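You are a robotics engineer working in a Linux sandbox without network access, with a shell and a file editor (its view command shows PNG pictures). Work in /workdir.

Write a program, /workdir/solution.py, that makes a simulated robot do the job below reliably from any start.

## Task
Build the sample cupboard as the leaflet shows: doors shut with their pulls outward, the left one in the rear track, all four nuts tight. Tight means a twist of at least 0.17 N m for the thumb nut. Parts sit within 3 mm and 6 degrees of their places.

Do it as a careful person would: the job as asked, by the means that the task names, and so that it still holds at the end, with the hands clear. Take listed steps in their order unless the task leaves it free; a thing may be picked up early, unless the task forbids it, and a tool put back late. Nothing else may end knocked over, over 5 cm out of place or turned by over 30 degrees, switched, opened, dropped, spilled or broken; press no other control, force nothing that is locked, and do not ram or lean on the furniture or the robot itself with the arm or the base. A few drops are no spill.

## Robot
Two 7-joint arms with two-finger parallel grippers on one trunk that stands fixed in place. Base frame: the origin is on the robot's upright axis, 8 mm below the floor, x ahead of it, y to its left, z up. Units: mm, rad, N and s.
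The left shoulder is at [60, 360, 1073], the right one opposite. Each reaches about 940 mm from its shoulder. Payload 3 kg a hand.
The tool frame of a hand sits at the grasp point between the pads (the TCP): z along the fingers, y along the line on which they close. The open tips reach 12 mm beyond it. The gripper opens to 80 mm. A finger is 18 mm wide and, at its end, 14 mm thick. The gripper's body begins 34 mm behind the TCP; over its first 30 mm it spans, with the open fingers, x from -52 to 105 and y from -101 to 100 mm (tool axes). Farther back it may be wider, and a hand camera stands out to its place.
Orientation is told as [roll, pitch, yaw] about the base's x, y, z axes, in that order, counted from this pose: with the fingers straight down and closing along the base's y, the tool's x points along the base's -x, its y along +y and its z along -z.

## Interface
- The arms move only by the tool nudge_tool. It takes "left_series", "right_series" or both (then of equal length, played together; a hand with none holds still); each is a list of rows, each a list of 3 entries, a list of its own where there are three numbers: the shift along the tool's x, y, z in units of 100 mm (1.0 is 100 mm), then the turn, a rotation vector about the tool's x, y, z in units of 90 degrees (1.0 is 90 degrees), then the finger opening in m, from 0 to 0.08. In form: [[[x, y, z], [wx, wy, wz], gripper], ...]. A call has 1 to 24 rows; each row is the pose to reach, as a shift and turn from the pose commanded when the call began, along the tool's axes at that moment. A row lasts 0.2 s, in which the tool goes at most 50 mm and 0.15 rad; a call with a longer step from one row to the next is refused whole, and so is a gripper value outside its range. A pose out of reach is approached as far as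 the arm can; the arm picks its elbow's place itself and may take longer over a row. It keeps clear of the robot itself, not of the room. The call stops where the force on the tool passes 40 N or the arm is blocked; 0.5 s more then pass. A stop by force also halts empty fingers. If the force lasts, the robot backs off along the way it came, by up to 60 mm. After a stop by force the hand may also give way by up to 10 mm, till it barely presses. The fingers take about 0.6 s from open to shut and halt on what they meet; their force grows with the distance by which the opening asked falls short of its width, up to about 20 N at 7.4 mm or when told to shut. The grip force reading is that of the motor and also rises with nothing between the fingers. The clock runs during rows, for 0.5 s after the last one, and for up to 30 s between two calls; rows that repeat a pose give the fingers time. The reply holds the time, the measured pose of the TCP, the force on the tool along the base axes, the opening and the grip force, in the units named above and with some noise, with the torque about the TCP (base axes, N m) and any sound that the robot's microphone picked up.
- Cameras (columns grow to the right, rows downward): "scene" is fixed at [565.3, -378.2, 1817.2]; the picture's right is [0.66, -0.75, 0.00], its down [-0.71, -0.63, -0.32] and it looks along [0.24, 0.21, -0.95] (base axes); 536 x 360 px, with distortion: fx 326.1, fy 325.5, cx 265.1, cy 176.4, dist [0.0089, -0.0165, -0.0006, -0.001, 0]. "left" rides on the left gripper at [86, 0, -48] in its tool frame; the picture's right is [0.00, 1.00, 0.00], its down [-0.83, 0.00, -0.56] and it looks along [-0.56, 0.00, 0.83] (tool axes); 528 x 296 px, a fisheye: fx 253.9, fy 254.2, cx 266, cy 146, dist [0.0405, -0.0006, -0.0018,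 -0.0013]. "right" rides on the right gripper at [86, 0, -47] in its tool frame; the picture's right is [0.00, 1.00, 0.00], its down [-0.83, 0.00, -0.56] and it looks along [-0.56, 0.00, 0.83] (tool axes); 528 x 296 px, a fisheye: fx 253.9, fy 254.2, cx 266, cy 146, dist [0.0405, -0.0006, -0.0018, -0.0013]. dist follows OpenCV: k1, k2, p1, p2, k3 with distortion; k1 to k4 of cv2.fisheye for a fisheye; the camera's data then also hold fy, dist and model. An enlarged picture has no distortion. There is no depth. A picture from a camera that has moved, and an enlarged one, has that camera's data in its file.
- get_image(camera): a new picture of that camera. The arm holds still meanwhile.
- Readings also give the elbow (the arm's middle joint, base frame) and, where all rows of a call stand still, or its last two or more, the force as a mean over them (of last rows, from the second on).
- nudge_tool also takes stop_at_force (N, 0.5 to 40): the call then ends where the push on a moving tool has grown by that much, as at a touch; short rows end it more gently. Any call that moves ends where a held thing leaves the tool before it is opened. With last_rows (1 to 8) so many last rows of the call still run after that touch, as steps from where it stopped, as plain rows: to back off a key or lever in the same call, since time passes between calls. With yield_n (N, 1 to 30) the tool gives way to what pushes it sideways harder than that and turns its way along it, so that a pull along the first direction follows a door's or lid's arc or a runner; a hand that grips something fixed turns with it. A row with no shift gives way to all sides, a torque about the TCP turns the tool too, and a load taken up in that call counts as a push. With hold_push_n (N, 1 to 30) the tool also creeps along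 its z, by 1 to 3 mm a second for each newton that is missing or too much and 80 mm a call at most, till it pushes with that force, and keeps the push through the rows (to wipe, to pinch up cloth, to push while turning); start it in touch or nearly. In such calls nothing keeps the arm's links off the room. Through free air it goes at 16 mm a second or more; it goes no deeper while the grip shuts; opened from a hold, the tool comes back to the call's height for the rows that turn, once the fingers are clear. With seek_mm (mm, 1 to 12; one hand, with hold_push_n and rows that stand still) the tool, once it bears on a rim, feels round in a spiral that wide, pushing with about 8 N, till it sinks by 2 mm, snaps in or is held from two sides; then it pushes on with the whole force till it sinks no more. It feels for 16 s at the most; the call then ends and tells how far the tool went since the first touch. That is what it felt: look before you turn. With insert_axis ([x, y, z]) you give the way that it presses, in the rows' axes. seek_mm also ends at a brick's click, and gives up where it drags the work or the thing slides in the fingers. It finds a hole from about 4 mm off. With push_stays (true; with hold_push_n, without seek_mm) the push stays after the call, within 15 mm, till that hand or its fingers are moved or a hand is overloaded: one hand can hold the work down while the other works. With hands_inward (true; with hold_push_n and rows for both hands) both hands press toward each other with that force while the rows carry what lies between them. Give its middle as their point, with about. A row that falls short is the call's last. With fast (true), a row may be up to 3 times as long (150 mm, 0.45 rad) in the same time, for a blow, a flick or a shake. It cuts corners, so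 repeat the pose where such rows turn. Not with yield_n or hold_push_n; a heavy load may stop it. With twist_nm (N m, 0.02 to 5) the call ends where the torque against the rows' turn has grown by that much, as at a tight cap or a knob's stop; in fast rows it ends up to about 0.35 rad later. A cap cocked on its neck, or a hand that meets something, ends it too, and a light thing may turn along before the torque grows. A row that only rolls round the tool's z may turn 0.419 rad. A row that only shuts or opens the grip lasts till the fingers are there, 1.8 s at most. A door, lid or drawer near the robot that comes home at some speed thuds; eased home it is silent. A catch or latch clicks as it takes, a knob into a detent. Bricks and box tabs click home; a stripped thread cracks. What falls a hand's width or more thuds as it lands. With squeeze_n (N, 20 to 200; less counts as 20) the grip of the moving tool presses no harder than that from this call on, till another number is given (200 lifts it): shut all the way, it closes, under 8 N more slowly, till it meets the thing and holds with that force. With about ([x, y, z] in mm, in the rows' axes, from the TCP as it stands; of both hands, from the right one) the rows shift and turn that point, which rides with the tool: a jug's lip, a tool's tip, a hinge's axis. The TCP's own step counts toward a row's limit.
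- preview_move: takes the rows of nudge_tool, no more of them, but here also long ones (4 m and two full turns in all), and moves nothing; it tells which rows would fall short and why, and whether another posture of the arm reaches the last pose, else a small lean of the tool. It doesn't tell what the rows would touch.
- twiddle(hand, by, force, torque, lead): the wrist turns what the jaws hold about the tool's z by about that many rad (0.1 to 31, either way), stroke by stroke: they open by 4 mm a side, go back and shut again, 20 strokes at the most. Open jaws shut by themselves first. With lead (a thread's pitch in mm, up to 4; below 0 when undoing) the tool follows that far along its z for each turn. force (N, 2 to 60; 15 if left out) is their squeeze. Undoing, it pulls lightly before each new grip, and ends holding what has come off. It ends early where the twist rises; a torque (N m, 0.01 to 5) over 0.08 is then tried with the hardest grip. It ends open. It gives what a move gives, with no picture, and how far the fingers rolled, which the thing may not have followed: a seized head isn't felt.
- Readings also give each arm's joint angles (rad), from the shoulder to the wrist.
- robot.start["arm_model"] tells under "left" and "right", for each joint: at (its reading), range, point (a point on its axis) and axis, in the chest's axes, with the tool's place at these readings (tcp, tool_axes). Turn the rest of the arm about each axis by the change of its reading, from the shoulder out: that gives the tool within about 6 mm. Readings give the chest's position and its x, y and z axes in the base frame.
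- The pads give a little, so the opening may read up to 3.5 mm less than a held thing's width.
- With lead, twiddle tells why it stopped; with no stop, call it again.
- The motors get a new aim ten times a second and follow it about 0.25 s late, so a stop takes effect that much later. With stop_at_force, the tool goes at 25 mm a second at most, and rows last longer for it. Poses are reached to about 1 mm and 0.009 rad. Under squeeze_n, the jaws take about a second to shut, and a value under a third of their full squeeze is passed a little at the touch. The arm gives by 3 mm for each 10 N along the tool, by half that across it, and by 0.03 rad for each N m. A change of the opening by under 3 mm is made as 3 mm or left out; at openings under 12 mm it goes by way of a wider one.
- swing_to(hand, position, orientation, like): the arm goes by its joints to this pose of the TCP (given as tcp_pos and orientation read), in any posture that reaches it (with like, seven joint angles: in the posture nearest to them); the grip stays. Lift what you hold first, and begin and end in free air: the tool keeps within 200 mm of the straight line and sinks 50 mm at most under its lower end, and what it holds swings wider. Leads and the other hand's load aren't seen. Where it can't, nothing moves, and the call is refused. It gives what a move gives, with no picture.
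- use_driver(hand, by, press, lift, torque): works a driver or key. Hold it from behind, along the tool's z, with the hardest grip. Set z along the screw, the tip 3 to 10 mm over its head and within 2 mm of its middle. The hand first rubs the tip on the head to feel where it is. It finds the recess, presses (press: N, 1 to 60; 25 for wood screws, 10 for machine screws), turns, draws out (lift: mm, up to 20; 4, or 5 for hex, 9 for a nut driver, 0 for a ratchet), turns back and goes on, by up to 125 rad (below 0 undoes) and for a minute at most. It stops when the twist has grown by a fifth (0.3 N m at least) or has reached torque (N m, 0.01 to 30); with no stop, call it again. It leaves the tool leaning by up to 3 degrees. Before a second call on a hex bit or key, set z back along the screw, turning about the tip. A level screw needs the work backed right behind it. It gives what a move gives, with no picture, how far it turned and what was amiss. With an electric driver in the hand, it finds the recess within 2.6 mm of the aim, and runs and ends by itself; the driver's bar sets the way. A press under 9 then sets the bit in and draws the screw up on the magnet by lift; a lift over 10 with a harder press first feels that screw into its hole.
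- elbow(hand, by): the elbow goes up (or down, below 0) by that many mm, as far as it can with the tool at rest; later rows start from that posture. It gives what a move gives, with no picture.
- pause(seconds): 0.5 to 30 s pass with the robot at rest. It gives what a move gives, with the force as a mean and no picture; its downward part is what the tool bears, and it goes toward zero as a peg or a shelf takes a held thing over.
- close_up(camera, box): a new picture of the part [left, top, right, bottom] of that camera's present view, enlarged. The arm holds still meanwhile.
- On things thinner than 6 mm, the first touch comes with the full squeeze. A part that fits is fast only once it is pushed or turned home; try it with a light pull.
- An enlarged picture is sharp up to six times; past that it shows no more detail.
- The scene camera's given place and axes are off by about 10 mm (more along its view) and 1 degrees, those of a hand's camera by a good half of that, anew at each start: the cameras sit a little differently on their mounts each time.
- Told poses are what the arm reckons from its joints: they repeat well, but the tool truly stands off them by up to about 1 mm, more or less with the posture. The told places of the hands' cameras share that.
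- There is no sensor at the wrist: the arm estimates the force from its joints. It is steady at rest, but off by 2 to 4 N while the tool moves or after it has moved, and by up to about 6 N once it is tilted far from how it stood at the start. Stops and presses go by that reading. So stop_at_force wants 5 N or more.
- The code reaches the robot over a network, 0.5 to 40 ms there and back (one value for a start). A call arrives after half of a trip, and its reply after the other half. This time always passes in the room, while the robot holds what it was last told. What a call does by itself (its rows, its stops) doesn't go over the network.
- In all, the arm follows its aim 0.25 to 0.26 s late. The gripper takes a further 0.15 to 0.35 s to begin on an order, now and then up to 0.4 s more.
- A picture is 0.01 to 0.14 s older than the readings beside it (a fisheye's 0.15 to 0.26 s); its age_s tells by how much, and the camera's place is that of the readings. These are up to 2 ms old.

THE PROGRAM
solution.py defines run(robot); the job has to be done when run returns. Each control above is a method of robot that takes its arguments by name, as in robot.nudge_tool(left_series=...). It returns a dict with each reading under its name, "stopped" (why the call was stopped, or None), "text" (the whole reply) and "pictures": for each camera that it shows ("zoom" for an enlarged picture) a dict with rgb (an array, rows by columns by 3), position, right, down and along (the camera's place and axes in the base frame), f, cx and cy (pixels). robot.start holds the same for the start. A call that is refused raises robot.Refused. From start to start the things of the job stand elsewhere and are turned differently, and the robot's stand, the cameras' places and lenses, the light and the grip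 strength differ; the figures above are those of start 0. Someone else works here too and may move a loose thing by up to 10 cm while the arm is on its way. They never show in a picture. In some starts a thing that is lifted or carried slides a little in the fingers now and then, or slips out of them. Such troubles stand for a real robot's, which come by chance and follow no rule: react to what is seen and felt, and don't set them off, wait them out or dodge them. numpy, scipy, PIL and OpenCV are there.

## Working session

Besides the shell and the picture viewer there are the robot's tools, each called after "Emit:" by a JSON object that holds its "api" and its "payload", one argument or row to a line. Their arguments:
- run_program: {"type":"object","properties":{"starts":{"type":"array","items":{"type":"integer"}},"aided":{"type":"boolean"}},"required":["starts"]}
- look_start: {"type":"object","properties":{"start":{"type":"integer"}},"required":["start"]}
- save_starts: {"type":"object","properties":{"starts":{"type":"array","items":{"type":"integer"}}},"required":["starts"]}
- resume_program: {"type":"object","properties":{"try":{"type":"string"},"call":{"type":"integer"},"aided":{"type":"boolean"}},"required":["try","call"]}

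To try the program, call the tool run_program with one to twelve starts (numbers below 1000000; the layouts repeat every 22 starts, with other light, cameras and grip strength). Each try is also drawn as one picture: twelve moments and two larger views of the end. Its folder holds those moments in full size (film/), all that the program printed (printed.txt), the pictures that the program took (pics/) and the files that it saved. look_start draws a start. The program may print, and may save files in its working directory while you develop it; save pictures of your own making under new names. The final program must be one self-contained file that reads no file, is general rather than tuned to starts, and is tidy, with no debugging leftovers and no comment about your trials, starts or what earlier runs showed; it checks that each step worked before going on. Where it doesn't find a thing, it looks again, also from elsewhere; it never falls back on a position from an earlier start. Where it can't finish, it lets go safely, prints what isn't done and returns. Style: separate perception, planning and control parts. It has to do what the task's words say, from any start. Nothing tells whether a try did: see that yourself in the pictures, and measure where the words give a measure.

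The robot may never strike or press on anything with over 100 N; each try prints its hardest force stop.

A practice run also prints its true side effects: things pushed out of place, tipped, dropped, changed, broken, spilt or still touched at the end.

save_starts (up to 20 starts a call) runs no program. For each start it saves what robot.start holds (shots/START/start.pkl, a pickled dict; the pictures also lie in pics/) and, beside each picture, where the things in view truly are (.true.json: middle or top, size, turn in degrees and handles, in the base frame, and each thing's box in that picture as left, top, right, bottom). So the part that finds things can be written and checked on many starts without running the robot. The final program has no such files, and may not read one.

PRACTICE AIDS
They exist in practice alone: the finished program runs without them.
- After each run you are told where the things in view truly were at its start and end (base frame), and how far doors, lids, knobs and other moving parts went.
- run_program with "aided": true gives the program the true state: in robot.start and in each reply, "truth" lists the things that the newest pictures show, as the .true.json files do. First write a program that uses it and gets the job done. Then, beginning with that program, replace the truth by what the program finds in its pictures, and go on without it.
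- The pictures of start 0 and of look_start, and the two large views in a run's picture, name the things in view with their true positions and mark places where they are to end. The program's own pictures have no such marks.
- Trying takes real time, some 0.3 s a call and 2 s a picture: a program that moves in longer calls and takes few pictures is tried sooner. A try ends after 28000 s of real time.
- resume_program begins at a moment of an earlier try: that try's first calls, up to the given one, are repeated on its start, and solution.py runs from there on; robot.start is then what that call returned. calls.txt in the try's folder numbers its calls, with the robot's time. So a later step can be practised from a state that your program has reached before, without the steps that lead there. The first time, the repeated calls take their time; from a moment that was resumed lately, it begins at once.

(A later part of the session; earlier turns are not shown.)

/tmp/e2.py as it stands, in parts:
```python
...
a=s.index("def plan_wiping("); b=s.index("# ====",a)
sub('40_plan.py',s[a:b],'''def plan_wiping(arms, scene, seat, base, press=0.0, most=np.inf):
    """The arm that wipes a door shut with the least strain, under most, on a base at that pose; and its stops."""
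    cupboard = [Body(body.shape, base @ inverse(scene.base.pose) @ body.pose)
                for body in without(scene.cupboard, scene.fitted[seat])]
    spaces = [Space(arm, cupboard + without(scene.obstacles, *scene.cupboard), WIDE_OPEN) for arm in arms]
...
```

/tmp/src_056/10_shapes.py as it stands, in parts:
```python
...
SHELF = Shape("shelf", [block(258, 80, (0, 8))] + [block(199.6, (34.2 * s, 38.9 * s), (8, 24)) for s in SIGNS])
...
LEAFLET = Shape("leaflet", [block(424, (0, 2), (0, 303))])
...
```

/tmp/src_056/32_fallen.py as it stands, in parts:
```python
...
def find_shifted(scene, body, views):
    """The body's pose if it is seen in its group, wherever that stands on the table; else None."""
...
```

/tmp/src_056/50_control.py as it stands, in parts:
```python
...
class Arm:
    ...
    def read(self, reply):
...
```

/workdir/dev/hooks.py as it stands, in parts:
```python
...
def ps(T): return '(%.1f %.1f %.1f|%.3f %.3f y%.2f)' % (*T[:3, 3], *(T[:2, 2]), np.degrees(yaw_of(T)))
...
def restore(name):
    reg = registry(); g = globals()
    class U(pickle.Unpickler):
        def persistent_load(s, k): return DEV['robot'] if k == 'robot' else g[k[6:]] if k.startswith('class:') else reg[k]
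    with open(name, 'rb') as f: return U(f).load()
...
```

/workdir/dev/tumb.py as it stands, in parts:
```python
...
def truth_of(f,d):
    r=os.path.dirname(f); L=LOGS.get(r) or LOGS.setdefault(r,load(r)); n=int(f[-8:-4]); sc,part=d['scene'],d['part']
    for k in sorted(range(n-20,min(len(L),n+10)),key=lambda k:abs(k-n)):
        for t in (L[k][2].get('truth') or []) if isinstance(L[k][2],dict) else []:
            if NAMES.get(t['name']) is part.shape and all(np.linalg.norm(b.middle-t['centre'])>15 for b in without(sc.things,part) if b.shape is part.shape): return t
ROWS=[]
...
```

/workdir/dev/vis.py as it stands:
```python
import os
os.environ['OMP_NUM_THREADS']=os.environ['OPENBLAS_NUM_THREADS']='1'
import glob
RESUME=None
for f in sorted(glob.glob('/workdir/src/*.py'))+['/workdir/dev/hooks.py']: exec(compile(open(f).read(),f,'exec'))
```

```bash
cd /workdir; cat src/14_solids.py; sed -n 1,140p src/10_shapes.py | head -170; sed -n 200,252p src/10_shapes.py; grep -n "def unhidden" -A22 src/20_vision.py; sed -n 160,275p src/30_search.py
```

```text
class Solids:
    """The solids of some bodies as rounded boxes, for measuring clearances."""

    def __init__(self, bodies):
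        self.centres = np.concatenate([apply(b.pose, b.shape.solids.mean(1)) for b in bodies])
        self.axes = np.concatenate([np.broadcast_to(b.pose[:3, :3].T, (len(b.shape.solids), 3, 3)) for b in bodies])
        self.radii = np.concatenate([b.shape.rounding for b in bodies])
        sizes = np.concatenate([b.shape.solids[:, 1] - b.shape.solids[:, 0] for b in bodies])
        self.halves = sizes / 2 - self.radii[:, None]
        self.reach = (np.abs(self.axes) * self.halves[:, :, None]).sum(1) + self.radii[:, None]

    def nearest(self, chosen, points):
        """The point of each chosen box that is nearest to a point."""
        axes, centres, halves = self.axes[chosen], self.centres[chosen], self.halves[chosen]
        local = np.einsum("nij,nj->ni", axes, points - centres).clip(-halves, halves)
        return centres + np.einsum("nij,ni->nj", axes, local)

    def clearance(self, other, enough=40.0):
        """The least gap to the other solids, below zero where they overlap, and enough at the most."""
        apart = np.abs(self.centres[:, None] - other.centres) - self.reach[:, None] - other.reach
        mine, theirs = np.nonzero((apart < enough).all(2))
        if not len(mine):
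            return enough
        there = other.centres[theirs]
        for _ in range(3):
            here = self.nearest(mine, there)
            there = other.nearest(theirs, here)
        crossed = np.cross(self.axes[mine][:, :, None], other.axes[theirs][:, None]).reshape(-1, 9, 3)
        ways = np.concatenate([self.axes[mine], other.axes[theirs], crossed, (there - here)[:, None]], axis=1)
        ways = unit(ways + 1e-6 * UP)
        gaps = np.abs(np.einsum("nkj,nj->nk", ways, other.centres[theirs] - self.centres[mine]))
        for solids, chosen in ((self, mine), (other, theirs)):
            gaps -= (np.abs(ways @ solids.axes[chosen].transpose(0, 2, 1)) * solids.halves[chosen][:, None]).sum(2)
            gaps -= solids.radii[chosen][:, None]
        return min(enough, gaps.max(1).min())


def clearance(bodies, others, enough=40.0):
    return Solids(bodies).clearance(Solids(others), enough) if bodies and others else enough


# ======================================================================
# The kit's shapes
# ======================================================================


def span(value):
    """A (low, high) pair, or a width that is centred on zero."""
    return (-value / 2, value / 2) if np.isscalar(value) else tuple(sorted(value))


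def block(x, y, z):
    return np.array([span(x), span(y), span(z)], float).T


def around(middle, width):
    return middle - width / 2, middle + width / 2


class Shape:
    """Blocks and upright cylinders, with the edges that a camera sees of them.

    The origin is the middle of the foot. rods are (x, y, radius, low, high),
    rings are (centre, radius, axis) and lines are pairs of points on a face.
    The true edges stray from these by about roughness.
    """

    def __init__(self, name, blocks=(), rods=(), rings=(), lines=(), symmetry=2, roughness=0.12):
        self.name, self.symmetry, self.roughness = name, symmetry, roughness
        self.blocks = np.array(blocks, float).reshape(-1, 2, 3)
        self.rods = np.array(rods, float).reshape(-1, 5)
        self.solids = np.array(list(self.blocks) + [
            block(around(x, 2 * r), around(y, 2 * r), (low, high)) for x, y, r, low, high in rods])
        self.low, self.high = self.solids[:, 0].min(0), self.solids[:, 1].max(0)
        self.middle = (self.low + self.high) / 2
        self.height = self.high[2]
        self.corners = np.array(list(itertools.product(*zip(self.low, self.high))))
        self.rounding = np.r_[np.zeros(len(self.blocks)), np.ptp(self.solids[len(self.blocks):], axis=1).min(1) / 2]
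        self.rings, self.lines = rings, lines

    @cached_property
    def pieces(self):
        pieces = [edge for low, high in self.blocks for edge in self._block_edges(low, high)]
        pieces += [self._line(*ends) for ends in self.lines]
        pieces += [arc for ring in self.rings for arc in self._ring(*ring)]
        return [piece for piece in pieces if len(piece[0])]

    @cached_property
    def edges(self):
        return self._joined(self.pieces)

    @cached_property
    def creases(self):
        inner = [edge for low, high in self.blocks for edge in self._block_edges(low, high, 3)]
        return self._joined(inner or self.pieces)

    @staticmethod
    def _joined(pieces):
        numbers = [np.full(len(points), k) for k, (points, _) in enumerate(pieces)]
        return (np.concatenate([p for p, _ in pieces]), np.concatenate([t for _, t in pieces]),
                np.concatenate(numbers))

    @staticmethod
    def _line(start, end):
        start, end = np.array(start, float), np.array(end, float)
        length, tangent = np.linalg.norm(end - start), unit(end - start)
        along = np.linspace(1, length - 1, int(length - 0.9) if length > 3.5 else 0)
        return start + along[:, None] * tangent, np.tile(tangent, (len(along), 1))

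    @staticmethod
    def _ring(centre, radius, axis):
        first, second = np.eye(3)[(axis + 1) % 3], np.eye(3)[(axis + 2) % 3]
        angles = np.linspace(0, 2 * np.pi, 4 * int(2 * radius + 0.1), endpoint=False)
        for arc in np.split(angles[:, None], 4):
            yield (np.array(centre) + radius * (np.cos(arc) * first + np.sin(arc) * second),
                   np.cos(arc) * second - np.sin(arc) * first)

    def _block_edges(self, low, high, quarters=1):
        """The stretches of a block's edges that the whole shape surrounds by so many quarters."""
        for axis in range(3):
            others = [k for k in range(3) if k != axis]
            for corner in itertools.product(*[(low[k], high[k]) for k in others]):
                start, end = low.copy(), high.copy()
                start[others] = end[others] = corner
                points, tangents = self._line(start, end)
                filled = np.zeros(len(points), int)
                for signs in itertools.product((-0.2, 0.2), repeat=2):
                    probe = points[:, None].copy()
                    probe[:, 0, others] += signs
                    filled += ((probe > self.blocks[:, 0]) & (probe < self.blocks[:, 1])).all(2).any(1)
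                yield points[filled == quarters], tangents[filled == quarters]

    def edges_from(self, eye):
        """Points, tangents and edge numbers, with the cylinders' outlines as seen from eye."""
        if not len(self.rods):
            return self.edges
        pieces = list(self.pieces)
        for x, y, radius, low, high in self.rods:
            towards = np.arctan2(eye[1] - y, eye[0] - x)
            half = np.arccos(min(1.0, radius / (np.hypot(eye[0] - x, eye[1] - y) + 1e-9)))
            for angle in (towards - half, towards + half):
                u, v = x + radius * np.cos(angle), y + radius * np.sin(angle)
                pieces.append(self._line((u, v, low), (u, v, high)))
        return self._joined(pieces)

    def hides(self, points, eye, margin):
        """Which points the shape, grown by margin, hides from eye."""
        ray = eye - points
        ray[np.abs(ray) < 1e-9] = 1e-9

        def crossing(low, high, origin, way):
            a, b = (low - margin - origin) / way, (high + margin - origin) / way
            return np.maximum(np.minimum(a, b).max(-1), 0), np.minimum(np.maximum(a, b).min(-1), 1)

        hidden = np.zeros(len(points), bool)
        near = np.flatnonzero(np.less(*crossing(self.low, self.high, points, ray)))
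        if not len(near):
            return hidden
        points, ray = points[near], ray[near]
        hit = np.less(*crossing(self.blocks[:, 0], self.blocks[:, 1], points[:, None], ray[:, None])).any(1)
        for x, y, radius, low, high in self.rods:
            enter, leave = crossing(low, high, points[:, 2:], ray[:, 2:])
            offset, square = points[:, :2] - (x, y), (ray[:, :2] ** 2).sum(1)
            closest = np.clip(-(offset * ray[:, :2]).sum(1) / square, enter, leave)
            gap = np.linalg.norm(offset + closest[:, None] * ray[:, :2], axis=1)
            hit |= (enter < leave) & (gap < radius + margin)
        hidden[near] = hit
        return hidden


@dataclass(eq=False)
class Body:
    """A shape at a pose."""
    shape: Shape
    pose: np.ndarray

    @property
    def middle(self):
        return apply(self.pose, self.shape.middle)

    @property
    rings=[((x, y, 10), 4.05, 2) for x, y in ROD_PLACES], symmetry=1)
NUT = Shape("thumb nut", rods=[(0, 0, 11.75, 4.8, 15.3), (0, 0, 8, 0, 16)], symmetry=0, roughness=0.4,
            rings=[((0, 0, z), r, 2) for z, r in ((15.3, 11.75), (16, 3.1), (4.8, 11.75), (0, 7.8), (0, 3.1))])
RACK_SLOTS = (-93, -31, 31, 93)
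RACK_FLOOR = 9.0
RACK = Shape("rack", [block(250, 216, (0, 8))]
             + [block(250, around(y + 9.8 * s, 9.8), (8, 30)) for y in RACK_SLOTS for s in SIGNS])
PEGS = (-90, -30, 30, 90)
STAND = Shape("stand", [block(240, 47.6, (0, 12))] + [block(around(x, 7.5), 7.5, (12, 37)) for x in PEGS])
BEARER = Shape("bearer", [block(240, 24, (0, 5))] + [block(around(100 * s, 20), 112, (0, 14)) for s in SIGNS])
LEAFLET = Shape("leaflet", [block(424, (0, 2), (0, 303))])

# The edges that tell a part's front from its back.
TELLTALES = {
    BASE: Shape("tracks", BASE.blocks[5:8]),
    SIDE: Shape("ledge", SIDE.blocks[1:]),
    DOOR: Shape("pull", [block(1, 1, (62, 63))], rings=DOOR.rings),
    TOP: Shape("rail", TOP.blocks[4:5]),
}
HALF_TURN = at(yaw=np.pi)


def flips_of(shape):
    """The ways up in which a shape is the same: posts and panels may be turned over."""
    over = pose((0, 0, shape.height), (np.pi, 0, 0) if shape is DOOR else (0, np.pi, 0))
    return [at(), over] if shape in (POST, *PANELS) else [at()]


# A nut rests upright, on its side or upside down; its footing is the point under the knob's middle.
NUT_RESTS = [at(z=level) @ pose(turn=(0, k * np.pi / 2, 0)) @ at(z=-10) for k, level in enumerate((10, 11.75, 6))]


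def rest_of(frame):
    """The way of resting into which a nut settles from that pose."""
    return NUT_RESTS[round(tilt_of(frame) / (np.pi / 2))]


def footing(frame):
    return frame @ inverse(rest_of(frame))


def is_fallen(part):
    return part.shape is NUT and rest_of(part.pose) is not NUT_RESTS[0]


# How the kit comes: each group's first member carries the others.
RACKED = [Body(RACK, at())] + [Body(shape, at(x, RACK_SLOTS[slot], RACK_FLOOR)) for shape, x, slot in (
    (DIVIDER, 30, 0), (BACK, 0, 3), (SIDE, 80, 1), (SIDE, 80, 2), (DOOR, -62, 1), (DOOR, -62, 2))]
STANDING = [Body(STAND, at())] + [Body(POST, at(x, 0, 12)) for x in PEGS]
LEANING_LEAFLET = Body(LEAFLET, pose((0, 0, 2), (-np.pi / 6, 0, 0)))
KIT = [RACKED, STANDING, [Body(SHELF, at())], [Body(TOP, at(z=14))]]


14:def unhidden(points, seen, eye, bodies, margin=0.8):
15-    """Narrows seen down to the points that none of the bodies hides from eye."""
16-    for body in bodies:
17-        into, left = inverse(body.pose), np.flatnonzero(seen)
18-        seen[left] = ~body.shape.hides(apply(into, points[left]), apply(into, eye), margin)
19-    return seen
20-
21-
22-@dataclass(eq=False)
23-class Offset:
24-    """How a camera truly stands against the pose that is told for it."""
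25-    pose: np.ndarray
26-
27-
28-class View:
29-    """A pinhole picture, with the pose of its camera and the arms that may show in it."""
30-
31-    def __init__(self, picture, offset, arms=()):
32-        self.offset = offset
33-        self.arms = list(arms)
34-        self.told = camera_pose(picture)
35-        self.focal = picture["f"]
36-        self.centre = np.array([picture["cx"], picture["cy"]]) - 0.3


def confirm(shape, frames, views, sigma=ON_TABLE, others=(), rest=at()):
    """Measures a shape that rests so near each of some poses; the best fit comes first."""
    fits = []
    for frame in frames:
        body = Body(shape, frame @ rest)
        chosen = best_views(body, views)
        fit = locate(body, chosen, sigma, others, frame)
        if shape is SHELF:      # it has few edges to go by
            fit.score *= max((plainness(Body(shape, fit.pose), view, others) for view in chosen), default=0.0)
        fits.append(fit)
    return sorted(fits, key=lambda fit: -fit.score)


def fit_nut(place, views, others):
    """Measures a nut with its footing near a place, whichever way it rests."""
    def resting(rest, turns):
        sigma = (3, 3, 0.7, 1e-3, 1e-3, 0.25 if turns > 1 else 1e-3)
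        return confirm(NUT, [place @ at(yaw=yaw) for yaw in even_turns(turns)], views, sigma, others, rest)[0]

    standing = resting(NUT_RESTS[0], 1)
    if any(shows_brass(standing.pose, view, others) for view in best_views(Body(NUT, standing.pose), views)):
        standing.score -= 0.3
    if standing.score > NUT_SEEN + 0.15:
        return standing
    fallen = max(resting(NUT_RESTS[1], 8), resting(NUT_RESTS[2], 1), key=lambda fit: fit.score)
    dbg("  rests", ps(place), round(standing.score, 2), round(fallen.score, 2), round(tilt_of(fallen.pose), 1))  #DBG
    return fallen if fallen.score > standing.score + 0.1 else standing


def facing_evidence(body, views, others=()):
    """Above zero where the body's front is as supposed, below zero where it is turned round."""
    evidence = 0.0
    for sign, frame in ((1, body.pose), (-1, body.pose @ HALF_TURN)):
        for view in views:
            outline = Outline(Body(TELLTALES[body.shape], frame), view, without(others, body))
            if len(outline):
                outline.find_edges(4)
                into = inverse(frame)
                open_ = ~body.shape.hides(apply(into, outline.points), apply(into, view.pose[:3, 3]), -0.1)
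                found = outline.matches(np.zeros(len(outline)), 0.9)[1]
                evidence += sign * ((found - 0.35) * outline.count ** -0.5)[open_].sum()
    return evidence


def find_base(views, table):
    """The base, in views of a camera that isn't calibrated yet, over a table of about that height."""
    places = [place for level in (table - 20, table, table + 20)
              for place in Chart(views, level).search([Body(BASE, at())], 2)]
    fit = confirm(BASE, places + [place @ HALF_TURN for place in places], views, (6, 6, 8, 0.012, 0.012, 0.03))[0]
    return Body(BASE, upright(fit.pose)) if fit.score > SEEN else None


def find_group(chart, group, others, least=SEEN - 0.1, hidden=0):
    """The bodies of a group, so many of which may be hidden; None where they aren't seen well enough."""
    best, found = least, None
    candidates = ([Body(body.shape, place @ body.pose) for body in group] for place in chart.search(group, 30))
    possible = (bodies for bodies in candidates if clearance(bodies, others) > -8)
    for bodies in itertools.islice(possible, 3 + 5 // len(group)):
        fits = [confirm(body.shape, [body.pose], chart.views, ON_TABLE, without([*bodies, *others], body))[0]
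                for body in bodies]
        shift = at(*np.median([(fit.pose - body.pose)[:3, 3] for fit, body in zip(fits, bodies)], axis=0))
        for fit, body in zip(fits, bodies):
            body.pose = fit.pose if distance(fit.pose, shift @ body.pose)[0] < 8 else shift @ body.pose
        scores = sorted(fit.score for fit in fits)[hidden:]
        dbg("  candidate", bodies[0].shape.name, ps(bodies[0].pose), round((np.mean(scores) + min(scores)) / 2, 2))  #DBG
        if (np.mean(scores) + min(scores)) / 2 > best:
            best, found = (np.mean(scores) + min(scores)) / 2, bodies
    return found


def find_leaflet(views, shelf, corner, others):
    """The leaflet, which leans behind the shelf."""
    behind = placed(corner @ at(yaw=-np.pi / 2), shelf.pose[:3, 3]) @ at(y=100)
    fits = [locate(Body(LEAFLET, foot @ LEANING_LEAFLET.pose), views, (45, 30, 1, 0.003, 0.001, 0.07), others, foot)
            for foot in (behind @ at(x=x) for x in (-120, 0, 120))]
    fit = max(fits, key=lambda fit: fit.score)
    return Body(LEAFLET, fit.pose) if fit.score > SEEN else None


def find_nuts(chart, count, others, within):
    """Up to so many nuts at places that pass the test within, apart from the other bodies."""
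    places = (place for place in chart.dull_spots(150)
              if within(place[:3, 3]) and clearance([Body(NUT, place)], others) > -7
              and any(view.sees(place[None, :3, 3] + 10 * UP, others)[0] for view in chart.views))
    fits = [fit_nut(place, chart.views, others) for place in itertools.islice(places, count and 2 * count + 1)]
    nuts = []
    for fit in fits:
        nut = Body(NUT, fit.pose)
        fit.score *= max((dullness(nut, view, others) for view in best_views(nut, chart.views)), default=0.0)
    for fit in sorted(fits, key=lambda fit: -fit.score):
        dbg("  candidate", "thumb nut", ps(fit.pose), round(fit.score, 2))  #DBG
        if fit.score > NUT_SEEN and clearance([Body(NUT, fit.pose)], [*others, *nuts]) > -3:
            nuts.append(Body(NUT, fit.pose))
    return nuts[:count]


def take_stock(scene, tiles, far_views):
    """Adds to the scene what it lacks and the views show; tells whether the kit is complete then."""
    chart = Chart(tiles, scene.table)
    for group in KIT:
        if not any(thing.shape is group[0].shape for thing in scene.things):
            for body in find_group(chart, group, scene.things) or ():
                (scene.fixtures if body.shape in (RACK, STAND) else scene.loose).append(body)
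                if body.shape is TOP:
                    scene.fixtures.append(Body(BEARER, raised(body.pose, -BEARER.height)))
    corner = chart.table_corner(scene.extent)
    if scene.spare(SHELF) and not any(thing.shape is LEAFLET for thing in scene.fixtures):
        scene.fixtures += filter(None, [find_leaflet(far_views, scene.spare(SHELF)[0], corner, scene.things)])
    scene.loose += find_nuts(chart, len(NUT_SEATS) - len(scene.spare(NUT)), scene.things,
                             lambda point: np.linalg.norm(point - scene.base.middle) < 500)
    scene.furnish(chart.table_corner(scene.extent))
    return len(scene.loose) == sum(map(len, STEPS))
```

```bash
cd /workdir; cat src/54_survey.py src/60_job.py; nproc
```

```text
# ======================================================================
# Looking round
# ======================================================================

USUAL_TABLE = 745.0
OVERLOOKS = ((340, 120, 130), (440, 160, 110), (280, 80, 170))      # ahead of, inside and above the shoulder
# Where the base is seen from to calibrate a camera: bearing, distance, height and the hand's turn.
CALIBRATION_STANDS = ((0.0, 200, 330, (0, 0, 0)), (0.3, 130, 270, (0, 0, 0.5)), (0.0, 230, 260, (0, -0.45, 0)),
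                      (-0.5, 150, 280, (0, 0, -0.4)), (-0.7, 110, 330, (0.4, 0, 0)), (-1.5, 120, 300, (0, 0, 0)),
                      (-0.3, 260, 300, (0, -0.2, 0.4)), (0.3, 280, 340, (0, -0.2, -0.3)))
# How each hand searches for a part: from how many sides, whether where it has been seen into already, and how far out.
SEARCHES = ((2, True, 200), (1, False, 200), (2, False, 390))


def overlook(arm, table):
    """Views of the table before a hand, tile by tile, and a last one of what stands behind."""
    x, y = arm.tool[:2, 3]
    tiles = [(around(x + ahead, 340), around(y + arm.sign * aside, 330), (table, table + 60))
             for ahead in (100, 420) for aside in (-220, 80, 380)]
    behind = (600, 1200), span(800), (table, table + 150)
    return arm.look(*[list(itertools.product(*tile)) for tile in [*tiles, behind]])


def first_look(link):
    """Looks over the table, from elsewhere too, till the base is seen: the scene and each hand's views."""
    for spot in OVERLOOKS:
        for arm in sorted(link.arms, key=lambda arm: arm.sign * arm.tool[1, 3]):
            goal = arm.before_shoulder(*spot)
            above = raised(arm.aim, max(0.0, goal[2, 3] - arm.aim[2, 3] - 80))
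            arm.travel(between(arm.aim, above, 22, 0.07) + between(above, goal, 22, 0.07))
        looks = [overlook(arm, USUAL_TABLE) for arm in link.arms]
        for views in looks:
            base = find_base(views[:-1], USUAL_TABLE)
            if base:
                return Scene(base), looks
    raise Trouble("the cupboard's base is nowhere to be seen")


class Scout:
    """Takes the cameras where they are needed and keeps the scene up to date."""

    def __init__(self, mover):
        self.mover, self.link, self.scene = mover, mover.link, mover.scene
        self.lost_at = {}       # where each part was when it was last missed

    def calibrate(self, arm):
        """Finds how the hand's camera sits on its mount, from views of the base and of the fingers."""
        base, offset = self.scene.base, arm.camera.offset
        self.mover.park(self.link.other(arm))
        ahead = np.arctan2(*(base.middle - arm.shoulder)[1::-1])
        views = []
        for bearing, reach, height, turn in CALIBRATION_STANDS:
            tool = (at(*base.pose[:3, 3], yaw=ahead + arm.sign * bearing)
                    @ pose((-reach, 0, height), np.array(turn) * (arm.sign, 1, arm.sign)) @ FINGERS_DOWN)
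            if len(views) < 6 and self.mover.try_to_go(arm, tool):
                views += arm.look(base.corners)
        finger_view, = arm.look(apply(arm.tool, list(itertools.product((-9, 12), span(arm.gap + 52), (-8, 22)))))
        finger_view.arms = []
        marks = Body(finger_marks(round(arm.gap)), arm.tool)
        for _ in range(3):
            score = reconcile([(base, views), (marks, [finger_view])],
                              {base: (8, 8, 8, 0.002, 0.002, 0.05), offset: (8, 8, 8, 0.015, 0.015, 0.015)})
            dbg("calibrated", arm.side, len(views), round(score, 2), ps(base.pose), step_between(at(), offset.pose) * K6)  #DBG
            if score > SEEN:
                base.pose = upright(base.pose)
                return base.pose[2, 3]
        raise Trouble(f"the {arm.side} camera could not be calibrated")

    def survey(self, looks):
        """Calibrates the cameras and finds the kit, beginning with the views that showed the base."""
        self.scene.table = np.mean([self.calibrate(arm) for arm in self.link.arms])
        for spot in [*OVERLOOKS[1:], OVERLOOKS[0], None]:
            if take_stock(self.scene, [view for views in looks for view in views[:-1]], [views[-1] for views in looks]):
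                for arm in self.link.arms:
                    arm.wall = self.scene.corner
                return
            looks = spot and self.look_round(spot)
        raise Trouble("not all parts of the kit are to be seen")

    def look_round(self, spot):
        looks = []
        for arm in self.link.arms:
            self.mover.park(arm)
        for arm in self.link.arms:
            self.mover.try_to_go(arm, arm.before_shoulder(*spot))
            looks.append(overlook(arm, self.scene.table))
        return looks

    def visit(self, space, probes, count, stands=STANDS):
        """Takes a hand to so many stations that show the probes from different sides; yields at each."""
        arm, been = space.arm, []
        stations = plan_stations(space, probes, self.scene.things + self.link.other(arm).bodies()[:6], stands)
        while stations and len(been) < count:
            station = max(stations, key=lambda s: s.worth_beside(been or stations) if count > 1 else s.worth)
            stations.remove(station)
            arm.opening = WIDE_OPEN
            if self.mover.try_to_go(arm, station.tool):
                dbg("  station", arm.side, round(np.degrees(station.bearing)), round(1e3 * station.worth, 1), len(stations))  #DBG
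                been.append(station)
                yield

    def check_facing(self, arm, top):
        """Looks under the top's long edges, from low down, to see on which side its rails are."""
        self.mover.park(self.link.other(arm))
        underneath = apply(top.pose, list(itertools.product((-123, 123), (-58, -60, -62, 62, 60, 58), [-9.5])))
        evidence = 0.0
        for _ in self.visit(self.mover.space(arm), [underneath[:6], underneath[6:]], 3, STANDS[:0:-1]):
            views = arm.look(top.corners)
            self.measure(top, views)
            evidence += facing_evidence(top, views, self.scene.things)
            dbg("  facing", round(evidence, 1), apply(inverse(top.pose), arm.camera.pose(arm.tool)[:3, 3]))  #DBG
            keep("facing", views=views, part=top, scene=self.scene)  #DBG
            if abs(evidence) > 4:
                break
        if evidence < 0:
            top.pose = top.pose @ HALF_TURN

    def measure(self, part, views):
        """Measures a resting part where it was last seen."""
        others, lean = without(self.scene.things, part), 0.04 if part.shape in PANELS else 0.006
        if part.shape is NUT:
            fit = fit_nut(footing(part.pose), views, others)
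        else:
            sigma = (3, 3, 3, 0.03, 0.03, 0.05) if tilt_of(part.pose) > 0.15 else (3, 3, 0.7, lean, 0.006, 0.03)
            fit = locate(part, views, sigma, others)
        dbg("  measured", part.shape.name, round(fit.score, 2), step_between(part.pose, fit.pose) * K6)  #DBG
        keep("measure", views=views, part=part, scene=self.scene)  #DBG
        if fit.score < (NUT_SEEN if part.shape is NUT else SEEN):
            raise Missing(part)
        turn = distance(part.pose, fit.pose)[1]
        self.scene.note(part, fit.pose)
        if turn > 0.3:
            raise Trouble(f"the {part.shape.name} lies another way than supposed")

    def check_places(self, arm, parts):
        """Looks whether some parts still lie where they did."""
        self.mover.park(self.link.other(arm))
        for _ in self.visit(self.mover.space(arm), [probes_on(*parts)], 1, STANDS[::-1]):
            for part in parts:
                if arm.camera.would_see(arm.tool, part.corners + UP, without(self.scene.things, part)).all():
                    self.measure(part, arm.look(part.corners))

    def searching_looks(self, part, place):
        """Views round a place where a part was, then of what those left out, then of the whole table."""
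        spots = self.scene.spots_round(place, SEARCHES[-1][-1])
        apart, unseen = np.linalg.norm((spots - place)[:, :2], axis=1), np.ones(len(spots), bool)
        tiles = np.round((spots - place) / 170) @ (1, 10, 100) * (part.shape is NUT)
        arms = sorted(self.link.arms, key=lambda arm: np.linalg.norm(arm.shoulder - place))
        for (count, afresh, reach), arm in itertools.product(SEARCHES, arms):
            wanted = (apart < reach) & (unseen | afresh)
            self.mover.park(self.link.other(arm))
            for _ in self.visit(self.mover.space(arm), [spots[wanted]], count) if wanted.any() else ():
                shown = wanted & arm.camera.would_see(arm.tool, spots, self.scene.things)
                regions = (spots[wanted & (tiles == tile)] for tile in np.unique(tiles[shown]))
                yield arm.look(*[np.vstack([region, region + part.shape.height * UP]) for region in regions])
                unseen &= ~shown
        for spot in OVERLOOKS:
            yield [view for views in self.look_round(spot) for view in views[:-1]]

    def search(self, part, doubtful=False):
        """Looks for a part till it is seen; if its last place is doubtful, till it is seen elsewhere."""
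        last, earlier = part.middle, []
        places = [last, *self.lost_at.get(part, [])] if doubtful else [last]
        if not doubtful:
            self.lost_at[part] = places
        for views in (views for place in places for views in self.searching_looks(part, place) if views):
            if find_again(self.scene, part, views, earlier[-5:]):
                if not doubtful or np.linalg.norm(part.middle - last) > 3:
                    return
            earlier += views
        if not doubtful:
            raise Trouble(f"the {part.shape.name} is nowhere to be seen")

    def sight(self, worker, seat, tools):
        """The other hand measures the held part against the cupboard, clear of the worker at these poses."""
        watcher, part, scene = self.link.other(worker), worker.part, self.scene
        rods = apply(scene.base.pose, [(x + 4 * s, y + 4 * s, ROD_TIP - down)
                                       for x, y in ROD_PLACES for s in SIGNS for down in (0, 8, 16)])
        apart = np.linalg.norm((rods - part.middle)[:, :2], axis=1)
        rods = rods[apart < apart.min() + 40]
        space = self.mover.space(watcher, [None, *tools], ARM_GAP + 15)
        views, offsets = [], []
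        for _ in self.visit(space, [probes_on(part), probes_on(scene.base), rods], 2):
            offsets.append(Offset(watcher.camera.offset.pose))
            views += watcher.look(scene.base.corners, np.vstack([part.corners, part.corners - 50 * UP]),
                                  offset=offsets[-1])
        len(offsets) < 2 and dbg("SHORT", "stations")  #DBG
        tool = worker.exact_tool()
        keep("sight", views=views, part=part, scene=scene, tool=tool, seat=seat, offsets=offsets)  #DBG
        measure_held(scene, part, tool, [scene.fitted[post] for post in seat.posts], views, offsets)
        dbg("  held", step_between(worker.hold, inverse(tool) @ part.pose) * K6)  #DBG
        worker.hold = inverse(tool) @ part.pose
        dbg("  facing", part.shape in TELLTALES and round(facing_evidence(part, views, scene.things)))  #DBG
        if part.shape in TELLTALES and facing_evidence(part, views, scene.things) < -5:
            worker.hold, worker.origin = worker.hold @ HALF_TURN, worker.origin @ HALF_TURN
            raise Trouble(f"the {part.shape.name} is the wrong way round")

    def inspecting_looks(self, worker, part):
        """Views of a fitted part from where the hands are, then from two better places."""
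        yield [view for arm in self.link.arms for view in arm.look(part.corners)]
        self.mover.park(self.link.other(worker))
        visits = self.visit(self.mover.space(worker), [probes_on(part), probes_on(self.scene.base)], 2)
        yield [view for _ in visits for view in worker.look(part.corners, self.scene.base.corners)]

    def inspect(self, worker, part, play=0.0):
        """Where a fitted part is seen, if at all; it gets a second look if it doesn't seem to be in its place."""
        for views in self.inspecting_looks(worker, part):
            keep("inspect", views=views, part=part, scene=self.scene)  #DBG
            found = measure_fitted(self.scene, part, views)
            if is_in_place(part, found, play):
                break
        return found

    def doors_ajar(self, arm):
        """The seats of the doors that are seen not to be shut."""
        doors, base = [self.scene.fitted[seat] for seat in DOOR_SEATS], self.scene.base
        self.mover.park(self.link.other(arm))
        visits = self.visit(self.mover.space(arm), [probes_on(door) for door in doors], 2, STANDS[1:])
        views = [view for _ in visits for view in arm.look(base.corners)]
        keep("doors", views=views, scene=self.scene)  #DBG
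        frames = [measure_fitted(self.scene, door, views) for door in doors]
        if any(frame is None for frame in frames):
            raise Missing(base)
        dbg("  gaps", [round(step_between(door.pose, frame)[0], 1) for door, frame in zip(doors, frames)])  #DBG
        return [seat for seat, door, frame in zip(DOOR_SEATS, doors, frames)
                if apply(inverse(door.pose) @ frame, DOOR.middle)[0] > AJAR]


# ======================================================================
# The job
# ======================================================================

ATTEMPTS = 8
DOOR_PRESSES = (0.0, 0.0, 0.0, 0.8, 0.8, -0.6, -0.6, 0.0)       # how much deeper than usual, wipe by wipe


class Job:
    """Builds the cupboard in the leaflet's order."""

    def __init__(self, link, scene):
        self.scene, self.arms = scene, link.arms
        self.mover = Mover(link, scene)
        self.scout = Scout(self.mover)
        self.fitter = Fitter(self.scout)
        self.workplace = None   # where the base stood when room was made round it
        self.cramped = False    # whether a nut was shut in then
        self.worker = None      # the arm that has fitted the last part
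        self.entered = []       # the seats in which a part has been seen
        self.done = []          # the seats that are filled and checked

    def put_aside(self, part, seats, workplace):
        """Stands a part where it is out of the way and can be taken in its turn; tells whether that could be done."""
        for _ in range(4):
            transfer = plan_parking(self.arms, part, seats, workplace, self.scene)
            if not transfer:
                break
            dbg("aside", ps(part.pose), ps(transfer.goal))  #DBG
            self.fitter.shift(transfer)
            if not is_fallen(part):
                return True
        return False

    def make_room(self):
        """Draws the base to where both arms reach it, and moves the parts that it would shut in."""
        scene, movable, cramped = self.scene, self.scene.spare(NUT), False
        workplace = plan_workplace(self.arms, scene, movable)
        while nut := next((nut for nut in movable if is_in_the_way(nut, scene.base, workplace)
                           or not can_wait(self.arms, nut, NUT_SEATS, workplace, scene)), None):
            movable.remove(nut)
            if not self.put_aside(nut, NUT_SEATS, workplace):
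                workplace, cramped = plan_workplace(self.arms, scene, movable), not scene.fitted
        dbg("workplace", ps(scene.base.pose), ps(workplace))  #DBG
        transfer = plan_dragging(self.arms, scene, workplace)
        if transfer and distance(scene.base.pose, workplace)[0] > 10:
            self.scout.check_places(transfer.arm, scene.spare(NUT))
            self.fitter.draw_base(transfer)
        for seats in ([SHELF_SEAT], NUT_SEATS):
            for part in scene.spare(seats[0].shape):
                if not can_wait(self.arms, part, seats, scene.base.pose, scene):
                    self.put_aside(part, seats, scene.base.pose)
        self.workplace, self.cramped = scene.base.pose, cramped

    def lacks_room(self):
        """Room is made before the first post goes in and, if a nut was shut in, again once their stand is empty."""
        if self.scene.fitted:
            return self.cramped and len(self.scene.fitted) == len(self.done) == len(POST_SEATS)
        return self.workplace is None or distance(self.workplace, self.scene.base.pose)[0] > 20

    def fetch(self, part, seats):
        """Puts a part aside that can't go to a seat from where it is; the cupboard may make way for its last nut."""
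        scene = self.scene
        while not self.put_aside(part, seats, scene.base.pose):
            transfer = scene.loose == [part] and plan_retreat(self.arms, scene, part, seats[0])
            if not transfer:
                return False
            self.fitter.draw_base(transfer)
        return True

    def plan(self, seats, parts):
        """The seat that is hardest to fill, and the transfer to it; if need be, a part is set nearer first."""
        scene = self.scene
        for part in [None, *parts]:
            if part is None or self.fetch(part, seats):
                plans = plan_fittings(self.arms, seats, parts, scene.base.pose, scene.obstacles)
                if any(plans.values()):
                    return max((plan for plan in plans.items() if plan[1]), key=lambda plan: plan[1].cost)
        raise Stranded(parts[0], "can't be brought to its place by either arm")

    def fill(self, seats):
        """Puts a part into one of the seats; one that is astray goes first."""
        parts = self.scene.spare(seats[0].shape)
        single = [part for part in parts if len(self.scene.group_of(part)) == 1]
        seat, transfer = self.plan(seats, list(filter(self.scene.is_over_base, parts)) or single or parts)
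        dbg("==", seat.name)  #DBG
        if seat.shape is TOP and not self.scene.is_over_base(transfer.part):
            self.scout.check_facing(transfer.arm, transfer.part)
            seat, transfer = self.plan(seats, parts)
        self.worker = transfer.arm
        self.fitter.insert(transfer, seat)

    def check(self, seat):
        """Looks whether the part that was put into a seat sits right; if not, it counts as loose again."""
        part = self.scene.fitted[seat]
        play = THREAD + 1 if part.shape is NUT else 0.0
        found = self.scout.inspect(self.worker, part, play)
        if found is None:
            self.scene.unfit(seat, part.pose)
            raise Missing(part, "isn't in the cupboard")
        if not is_in_place(part, found, play):
            self.scene.unfit(seat, found)
            raise Trouble(f"the {seat.name} doesn't sit right")
        self.entered.append(seat)

    def finish(self, seat):
        """Checks the part that was put into a seat, and tightens it if it is a nut."""
        arm, part = self.worker, self.scene.fitted[seat]
        if seat not in self.entered:
            self.check(seat)
        if part.shape is NUT:
            self.fitter.tighten(arm, part)
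            if not is_in_place(part, self.scout.inspect(arm, part)):
                raise Trouble(f"the {seat.name} isn't down on the top")
        self.done.append(seat)

    def advance(self, seats):
        """Gets one more of a step's seats done, going on from where an earlier attempt ended."""
        if self.lacks_room():
            self.make_room()
        if len(self.scene.fitted) == len(self.done):
            self.fill(seats)
        self.finish(*without(self.scene.fitted, *self.done))

    def shut(self, seat, press):
        """Wipes a door shut; if no hand can get at it, the cupboard is drawn nearer instead."""
        scene = self.scene
        if wiping := plan_wiping(self.arms, scene, seat, scene.base.pose, press):
            self.fitter.wipe(*wiping)
        elif transfer := plan_door_access(self.arms, scene, seat):
            self.fitter.draw_base(transfer)
        else:
            raise Trouble(f"no hand can get at the {seat.name}")

    def persist(self, action, *arguments):
        """Does something; after trouble it gets the hands clear, looks for what is missing and tries again."""
        trouble = None
        for arm in self.arms:
            arm.awkward.clear()
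        for _ in range(ATTEMPTS):
            try:
                for arm in self.arms if trouble else ():
                    self.fitter.free(arm)
                if isinstance(trouble, Missing):
                    self.scout.search(trouble.part, isinstance(trouble, Stranded))
                return action(*arguments)
            except Trouble as latest:
                dbg("TROUBLE", latest, where(latest))  #DBG
                trouble = latest
            for arm in self.arms:
                arm.awkward += [] if isinstance(trouble, Missing) else arm.errand
                arm.errand = []
        raise trouble

    def build(self):
        """Goes through the steps. The work on the nuts may shake a door open; the front one is shut again first."""
        for step in STEPS:
            while seats := without(step, *self.done):
                keep("job", job=self)  #DBG
                self.persist(self.advance, seats)
        presses = list(DOOR_PRESSES)
        keep("job", job=self)  #DBG
        while ajar := self.persist(self.scout.doors_ajar, self.worker):
            if not presses:
                raise Trouble(f"the {ajar[-1].name} doesn't shut")
            self.persist(self.shut, ajar[-1], presses.pop(0))

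    def withdraw(self):
        """Puts back what is held and takes the arms away."""
        for action, arm in itertools.product((self.fitter.free, self.mover.park), self.arms):
            with suppress(Trouble):
                action(arm)


def run(robot):
    link, job = Link(robot), None
    try:
        scene, looks = first_look(link)
        job = Job(link, scene)
        job.scout.survey(looks)
        job.build()
        print("The cupboard is built.")
    except Trouble as trouble:
        left = [seat.name for step in STEPS for seat in step if not job or seat not in job.done]
        print(f"Stopped, as {trouble}. Not done: {', '.join(left) or 'shutting the doors'}.")
    if job:
        job.withdraw()
2
```

```bash
cd /workdir; cat > /tmp/t1.py <<'E'
import sys; sys.argv=sys.argv[:1]
exec(open('/workdir/dev/tumb.py').read())
def dbg(*a):
    if a[0]=='  candidate': ROWS.append(a[2:])
for f in sorted(glob.glob('/workdir/runs/*/tumbled_*.pkl')):
    d=restore(f)
    if d['part'].shape is not SHELF: continue
    t=truth_of(f,d); ROWS.clear(); t0=time.time()
    sc,part=d['scene'],d['part']
    T=find_shifted(sc,part,d['views'])
    print(f[14:17],f[23:26],f[-8:-4],len(d['views']),ps(part.pose),t and (t['centre'],t.get('tilt')),T is not None and ps(T),sorted((float(r[1]) for r in ROWS),reverse=True)[:3],any(b.shape is LEAFLET for b in sc.fixtures),'%.0fs'%(time.time()-t0),flush=True)
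E
timeout 550 python3 /tmp/t1.py; grep -n "def group_of" -A16 src/16_cupboard.py; grep -n "def plainness" -A16 src/*.py
```

```text
035 179 0773 2 (844.6 308.0 730.3|-0.007 -0.003 y106.65) ([845.0, 310.0, 743.0], 0) (844.9 309.4 730.9|-0.007 -0.002 y106.23) [0.82, 0.82, 0.81] True 1s
036 207 0197 2 (902.6 -88.5 730.2|0.000 -0.002 y85.27) ([878.0, -42.0, 743.0], 0) (877.3 -41.9 730.0|-0.001 -0.002 y84.56) [0.88, 0.87, 0.86] True 1s
039 221 0552 2 (843.2 -48.2 737.8|-0.002 -0.001 y84.84) ([783.0, -29.0, 750.0], 0) (782.7 -29.7 737.5|-0.002 -0.001 y84.61) [0.85, 0.44, 0.35] True 1s
053 249 0566 2 (752.2 129.0 742.1|-0.000 -0.002 y-79.78) ([666.0, 94.0, 754.0], 0) (665.4 94.1 742.0|0.000 -0.000 y99.74) [0.83, 0.83, 0.82] True 1s
057 271 0557 2 (752.9 127.7 740.7|-0.000 0.003 y100.63) ([662.0, 104.0, 754.0], 0) (661.8 103.6 741.9|0.001 0.003 y99.04) [0.72, 0.71, 0.32] True 1s
057 271 0569 2 (899.9 164.4 793.6|0.832 0.034 y92.49) ([662.0, 104.0, 754.0], 0) False [0.31, 0.3, 0.0] True 1s
057 271 0581 2 (897.9 156.5 789.3|0.807 0.033 y92.47) ([662.0, 104.0, 754.0], 0) False [0.0, 0.0, 0.0] True 1s
057 271 0590 3 (898.9 156.9 788.4|0.783 0.029 y92.45) ([662.0, 104.0, 754.0], 0) False [0.0, 0.0, 0.0] True 1s
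057 271 0604 2 (914.0 56.2 777.1|0.454 0.002 y-87.72) ([662.0, 104.0, 754.0], 0) False [0.0, 0.0, 0.0] True 1s
057 271 0619 2 (907.7 166.5 781.8|0.682 0.041 y-87.13) ([662.0, 104.0, 754.0], 0) False [0.0, 0.0, 0.0] True 1s
057 271 0631 2 (899.4 57.1 781.6|0.862 0.037 y-87.45) ([662.0, 104.0, 754.0], 0) False [0.25, 0.2, 0.0] True 1s
057 271 0643 2 (913.5 80.9 779.1|0.615 0.028 y-87.47) ([662.0, 104.0, 754.0], 0) False [0.0, 0.0, 0.0] True 1s
153:    def group_of(self, body):
154-        """The bodies that move with this one; the first carries the others."""
155-        groups = [[carrier, *[part for part in self.loose if carrier.carries(part)]]
156-                  for carrier in self.fixtures if carrier.shape in (RACK, STAND)]
157-        return next((group for group in [self.cupboard, *groups] if body in group), [body])
158-
159-    def note(self, body, frame):
160-        """Takes note that a body is at frame; its group has slid along with it."""
161-        group = self.group_of(body)
162-        shift = frame @ inverse(body.pose)
163-        if body is not group[0]:
164-            shift = at(*frame[:2, 3], yaw=yaw_of(shift)) @ at(*-body.pose[:2, 3])
165-        for member in group:
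166-            member.pose = shift @ member.pose
167-        body.pose = frame
168-
169-    def place_of(self, seat):
src/30_search.py:132:def plainness(shelf, view, others):
src/30_search.py-133-    """From 0 to 1: how well the shelf's face shows as one colour that stands out from the ground all round it."""
src/30_search.py-134-    face = list(itertools.product((-120, -108, -60, 0, 60, 108, 120), (-20, 0, 20), [9]))
src/30_search.py-135-    ground = [*itertools.product((-137, 137), range(-36, 37, 9), [4]),
src/30_search.py-136-              *itertools.product(range(-120, 121, 30), (-47, 47), [4])]
src/30_search.py-137-    face, ground = (view.colours(apply(shelf.pose, points), [shelf, *others]) for points in (face, ground))
src/30_search.py-138-    if min(len(face), len(ground)) < 6:
src/30_search.py-139-        return 0.0
src/30_search.py-140-    face, ground = (np.linalg.norm(colours - np.median(face, axis=0), axis=1) for colours in (face, ground))
src/30_search.py-141-    return float(np.mean(ground[:, None] > 1.5 * face))
src/30_search.py-142-
src/30_search.py-143-
src/30_search.py-144-def warmth_round(frame, points, view, bodies=()):
src/30_search.py-145-    """How warm the colours are on the circles that some points make round a pose's axis."""
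src/30_search.py-146-    return view.colours(np.concatenate([apply(frame @ at(yaw=yaw), points) for yaw in even_turns(16)]), bodies) @ WARMTH
src/30_search.py-147-
src/30_search.py-148-
```

```bash
cd /workdir; cp -r src /tmp/src_057; (python3 dev/tumb.py 0 2 > /tmp/tb0 2>&1 & python3 dev/tumb.py 1 2 > /tmp/tb1 2>&1; wait); sort /tmp/tb0 /tmp/tb1 | grep -v '^  ' > /tmp/tb_before; wc -l /tmp/tb_before
```

```text
83 /tmp/tb_before
```

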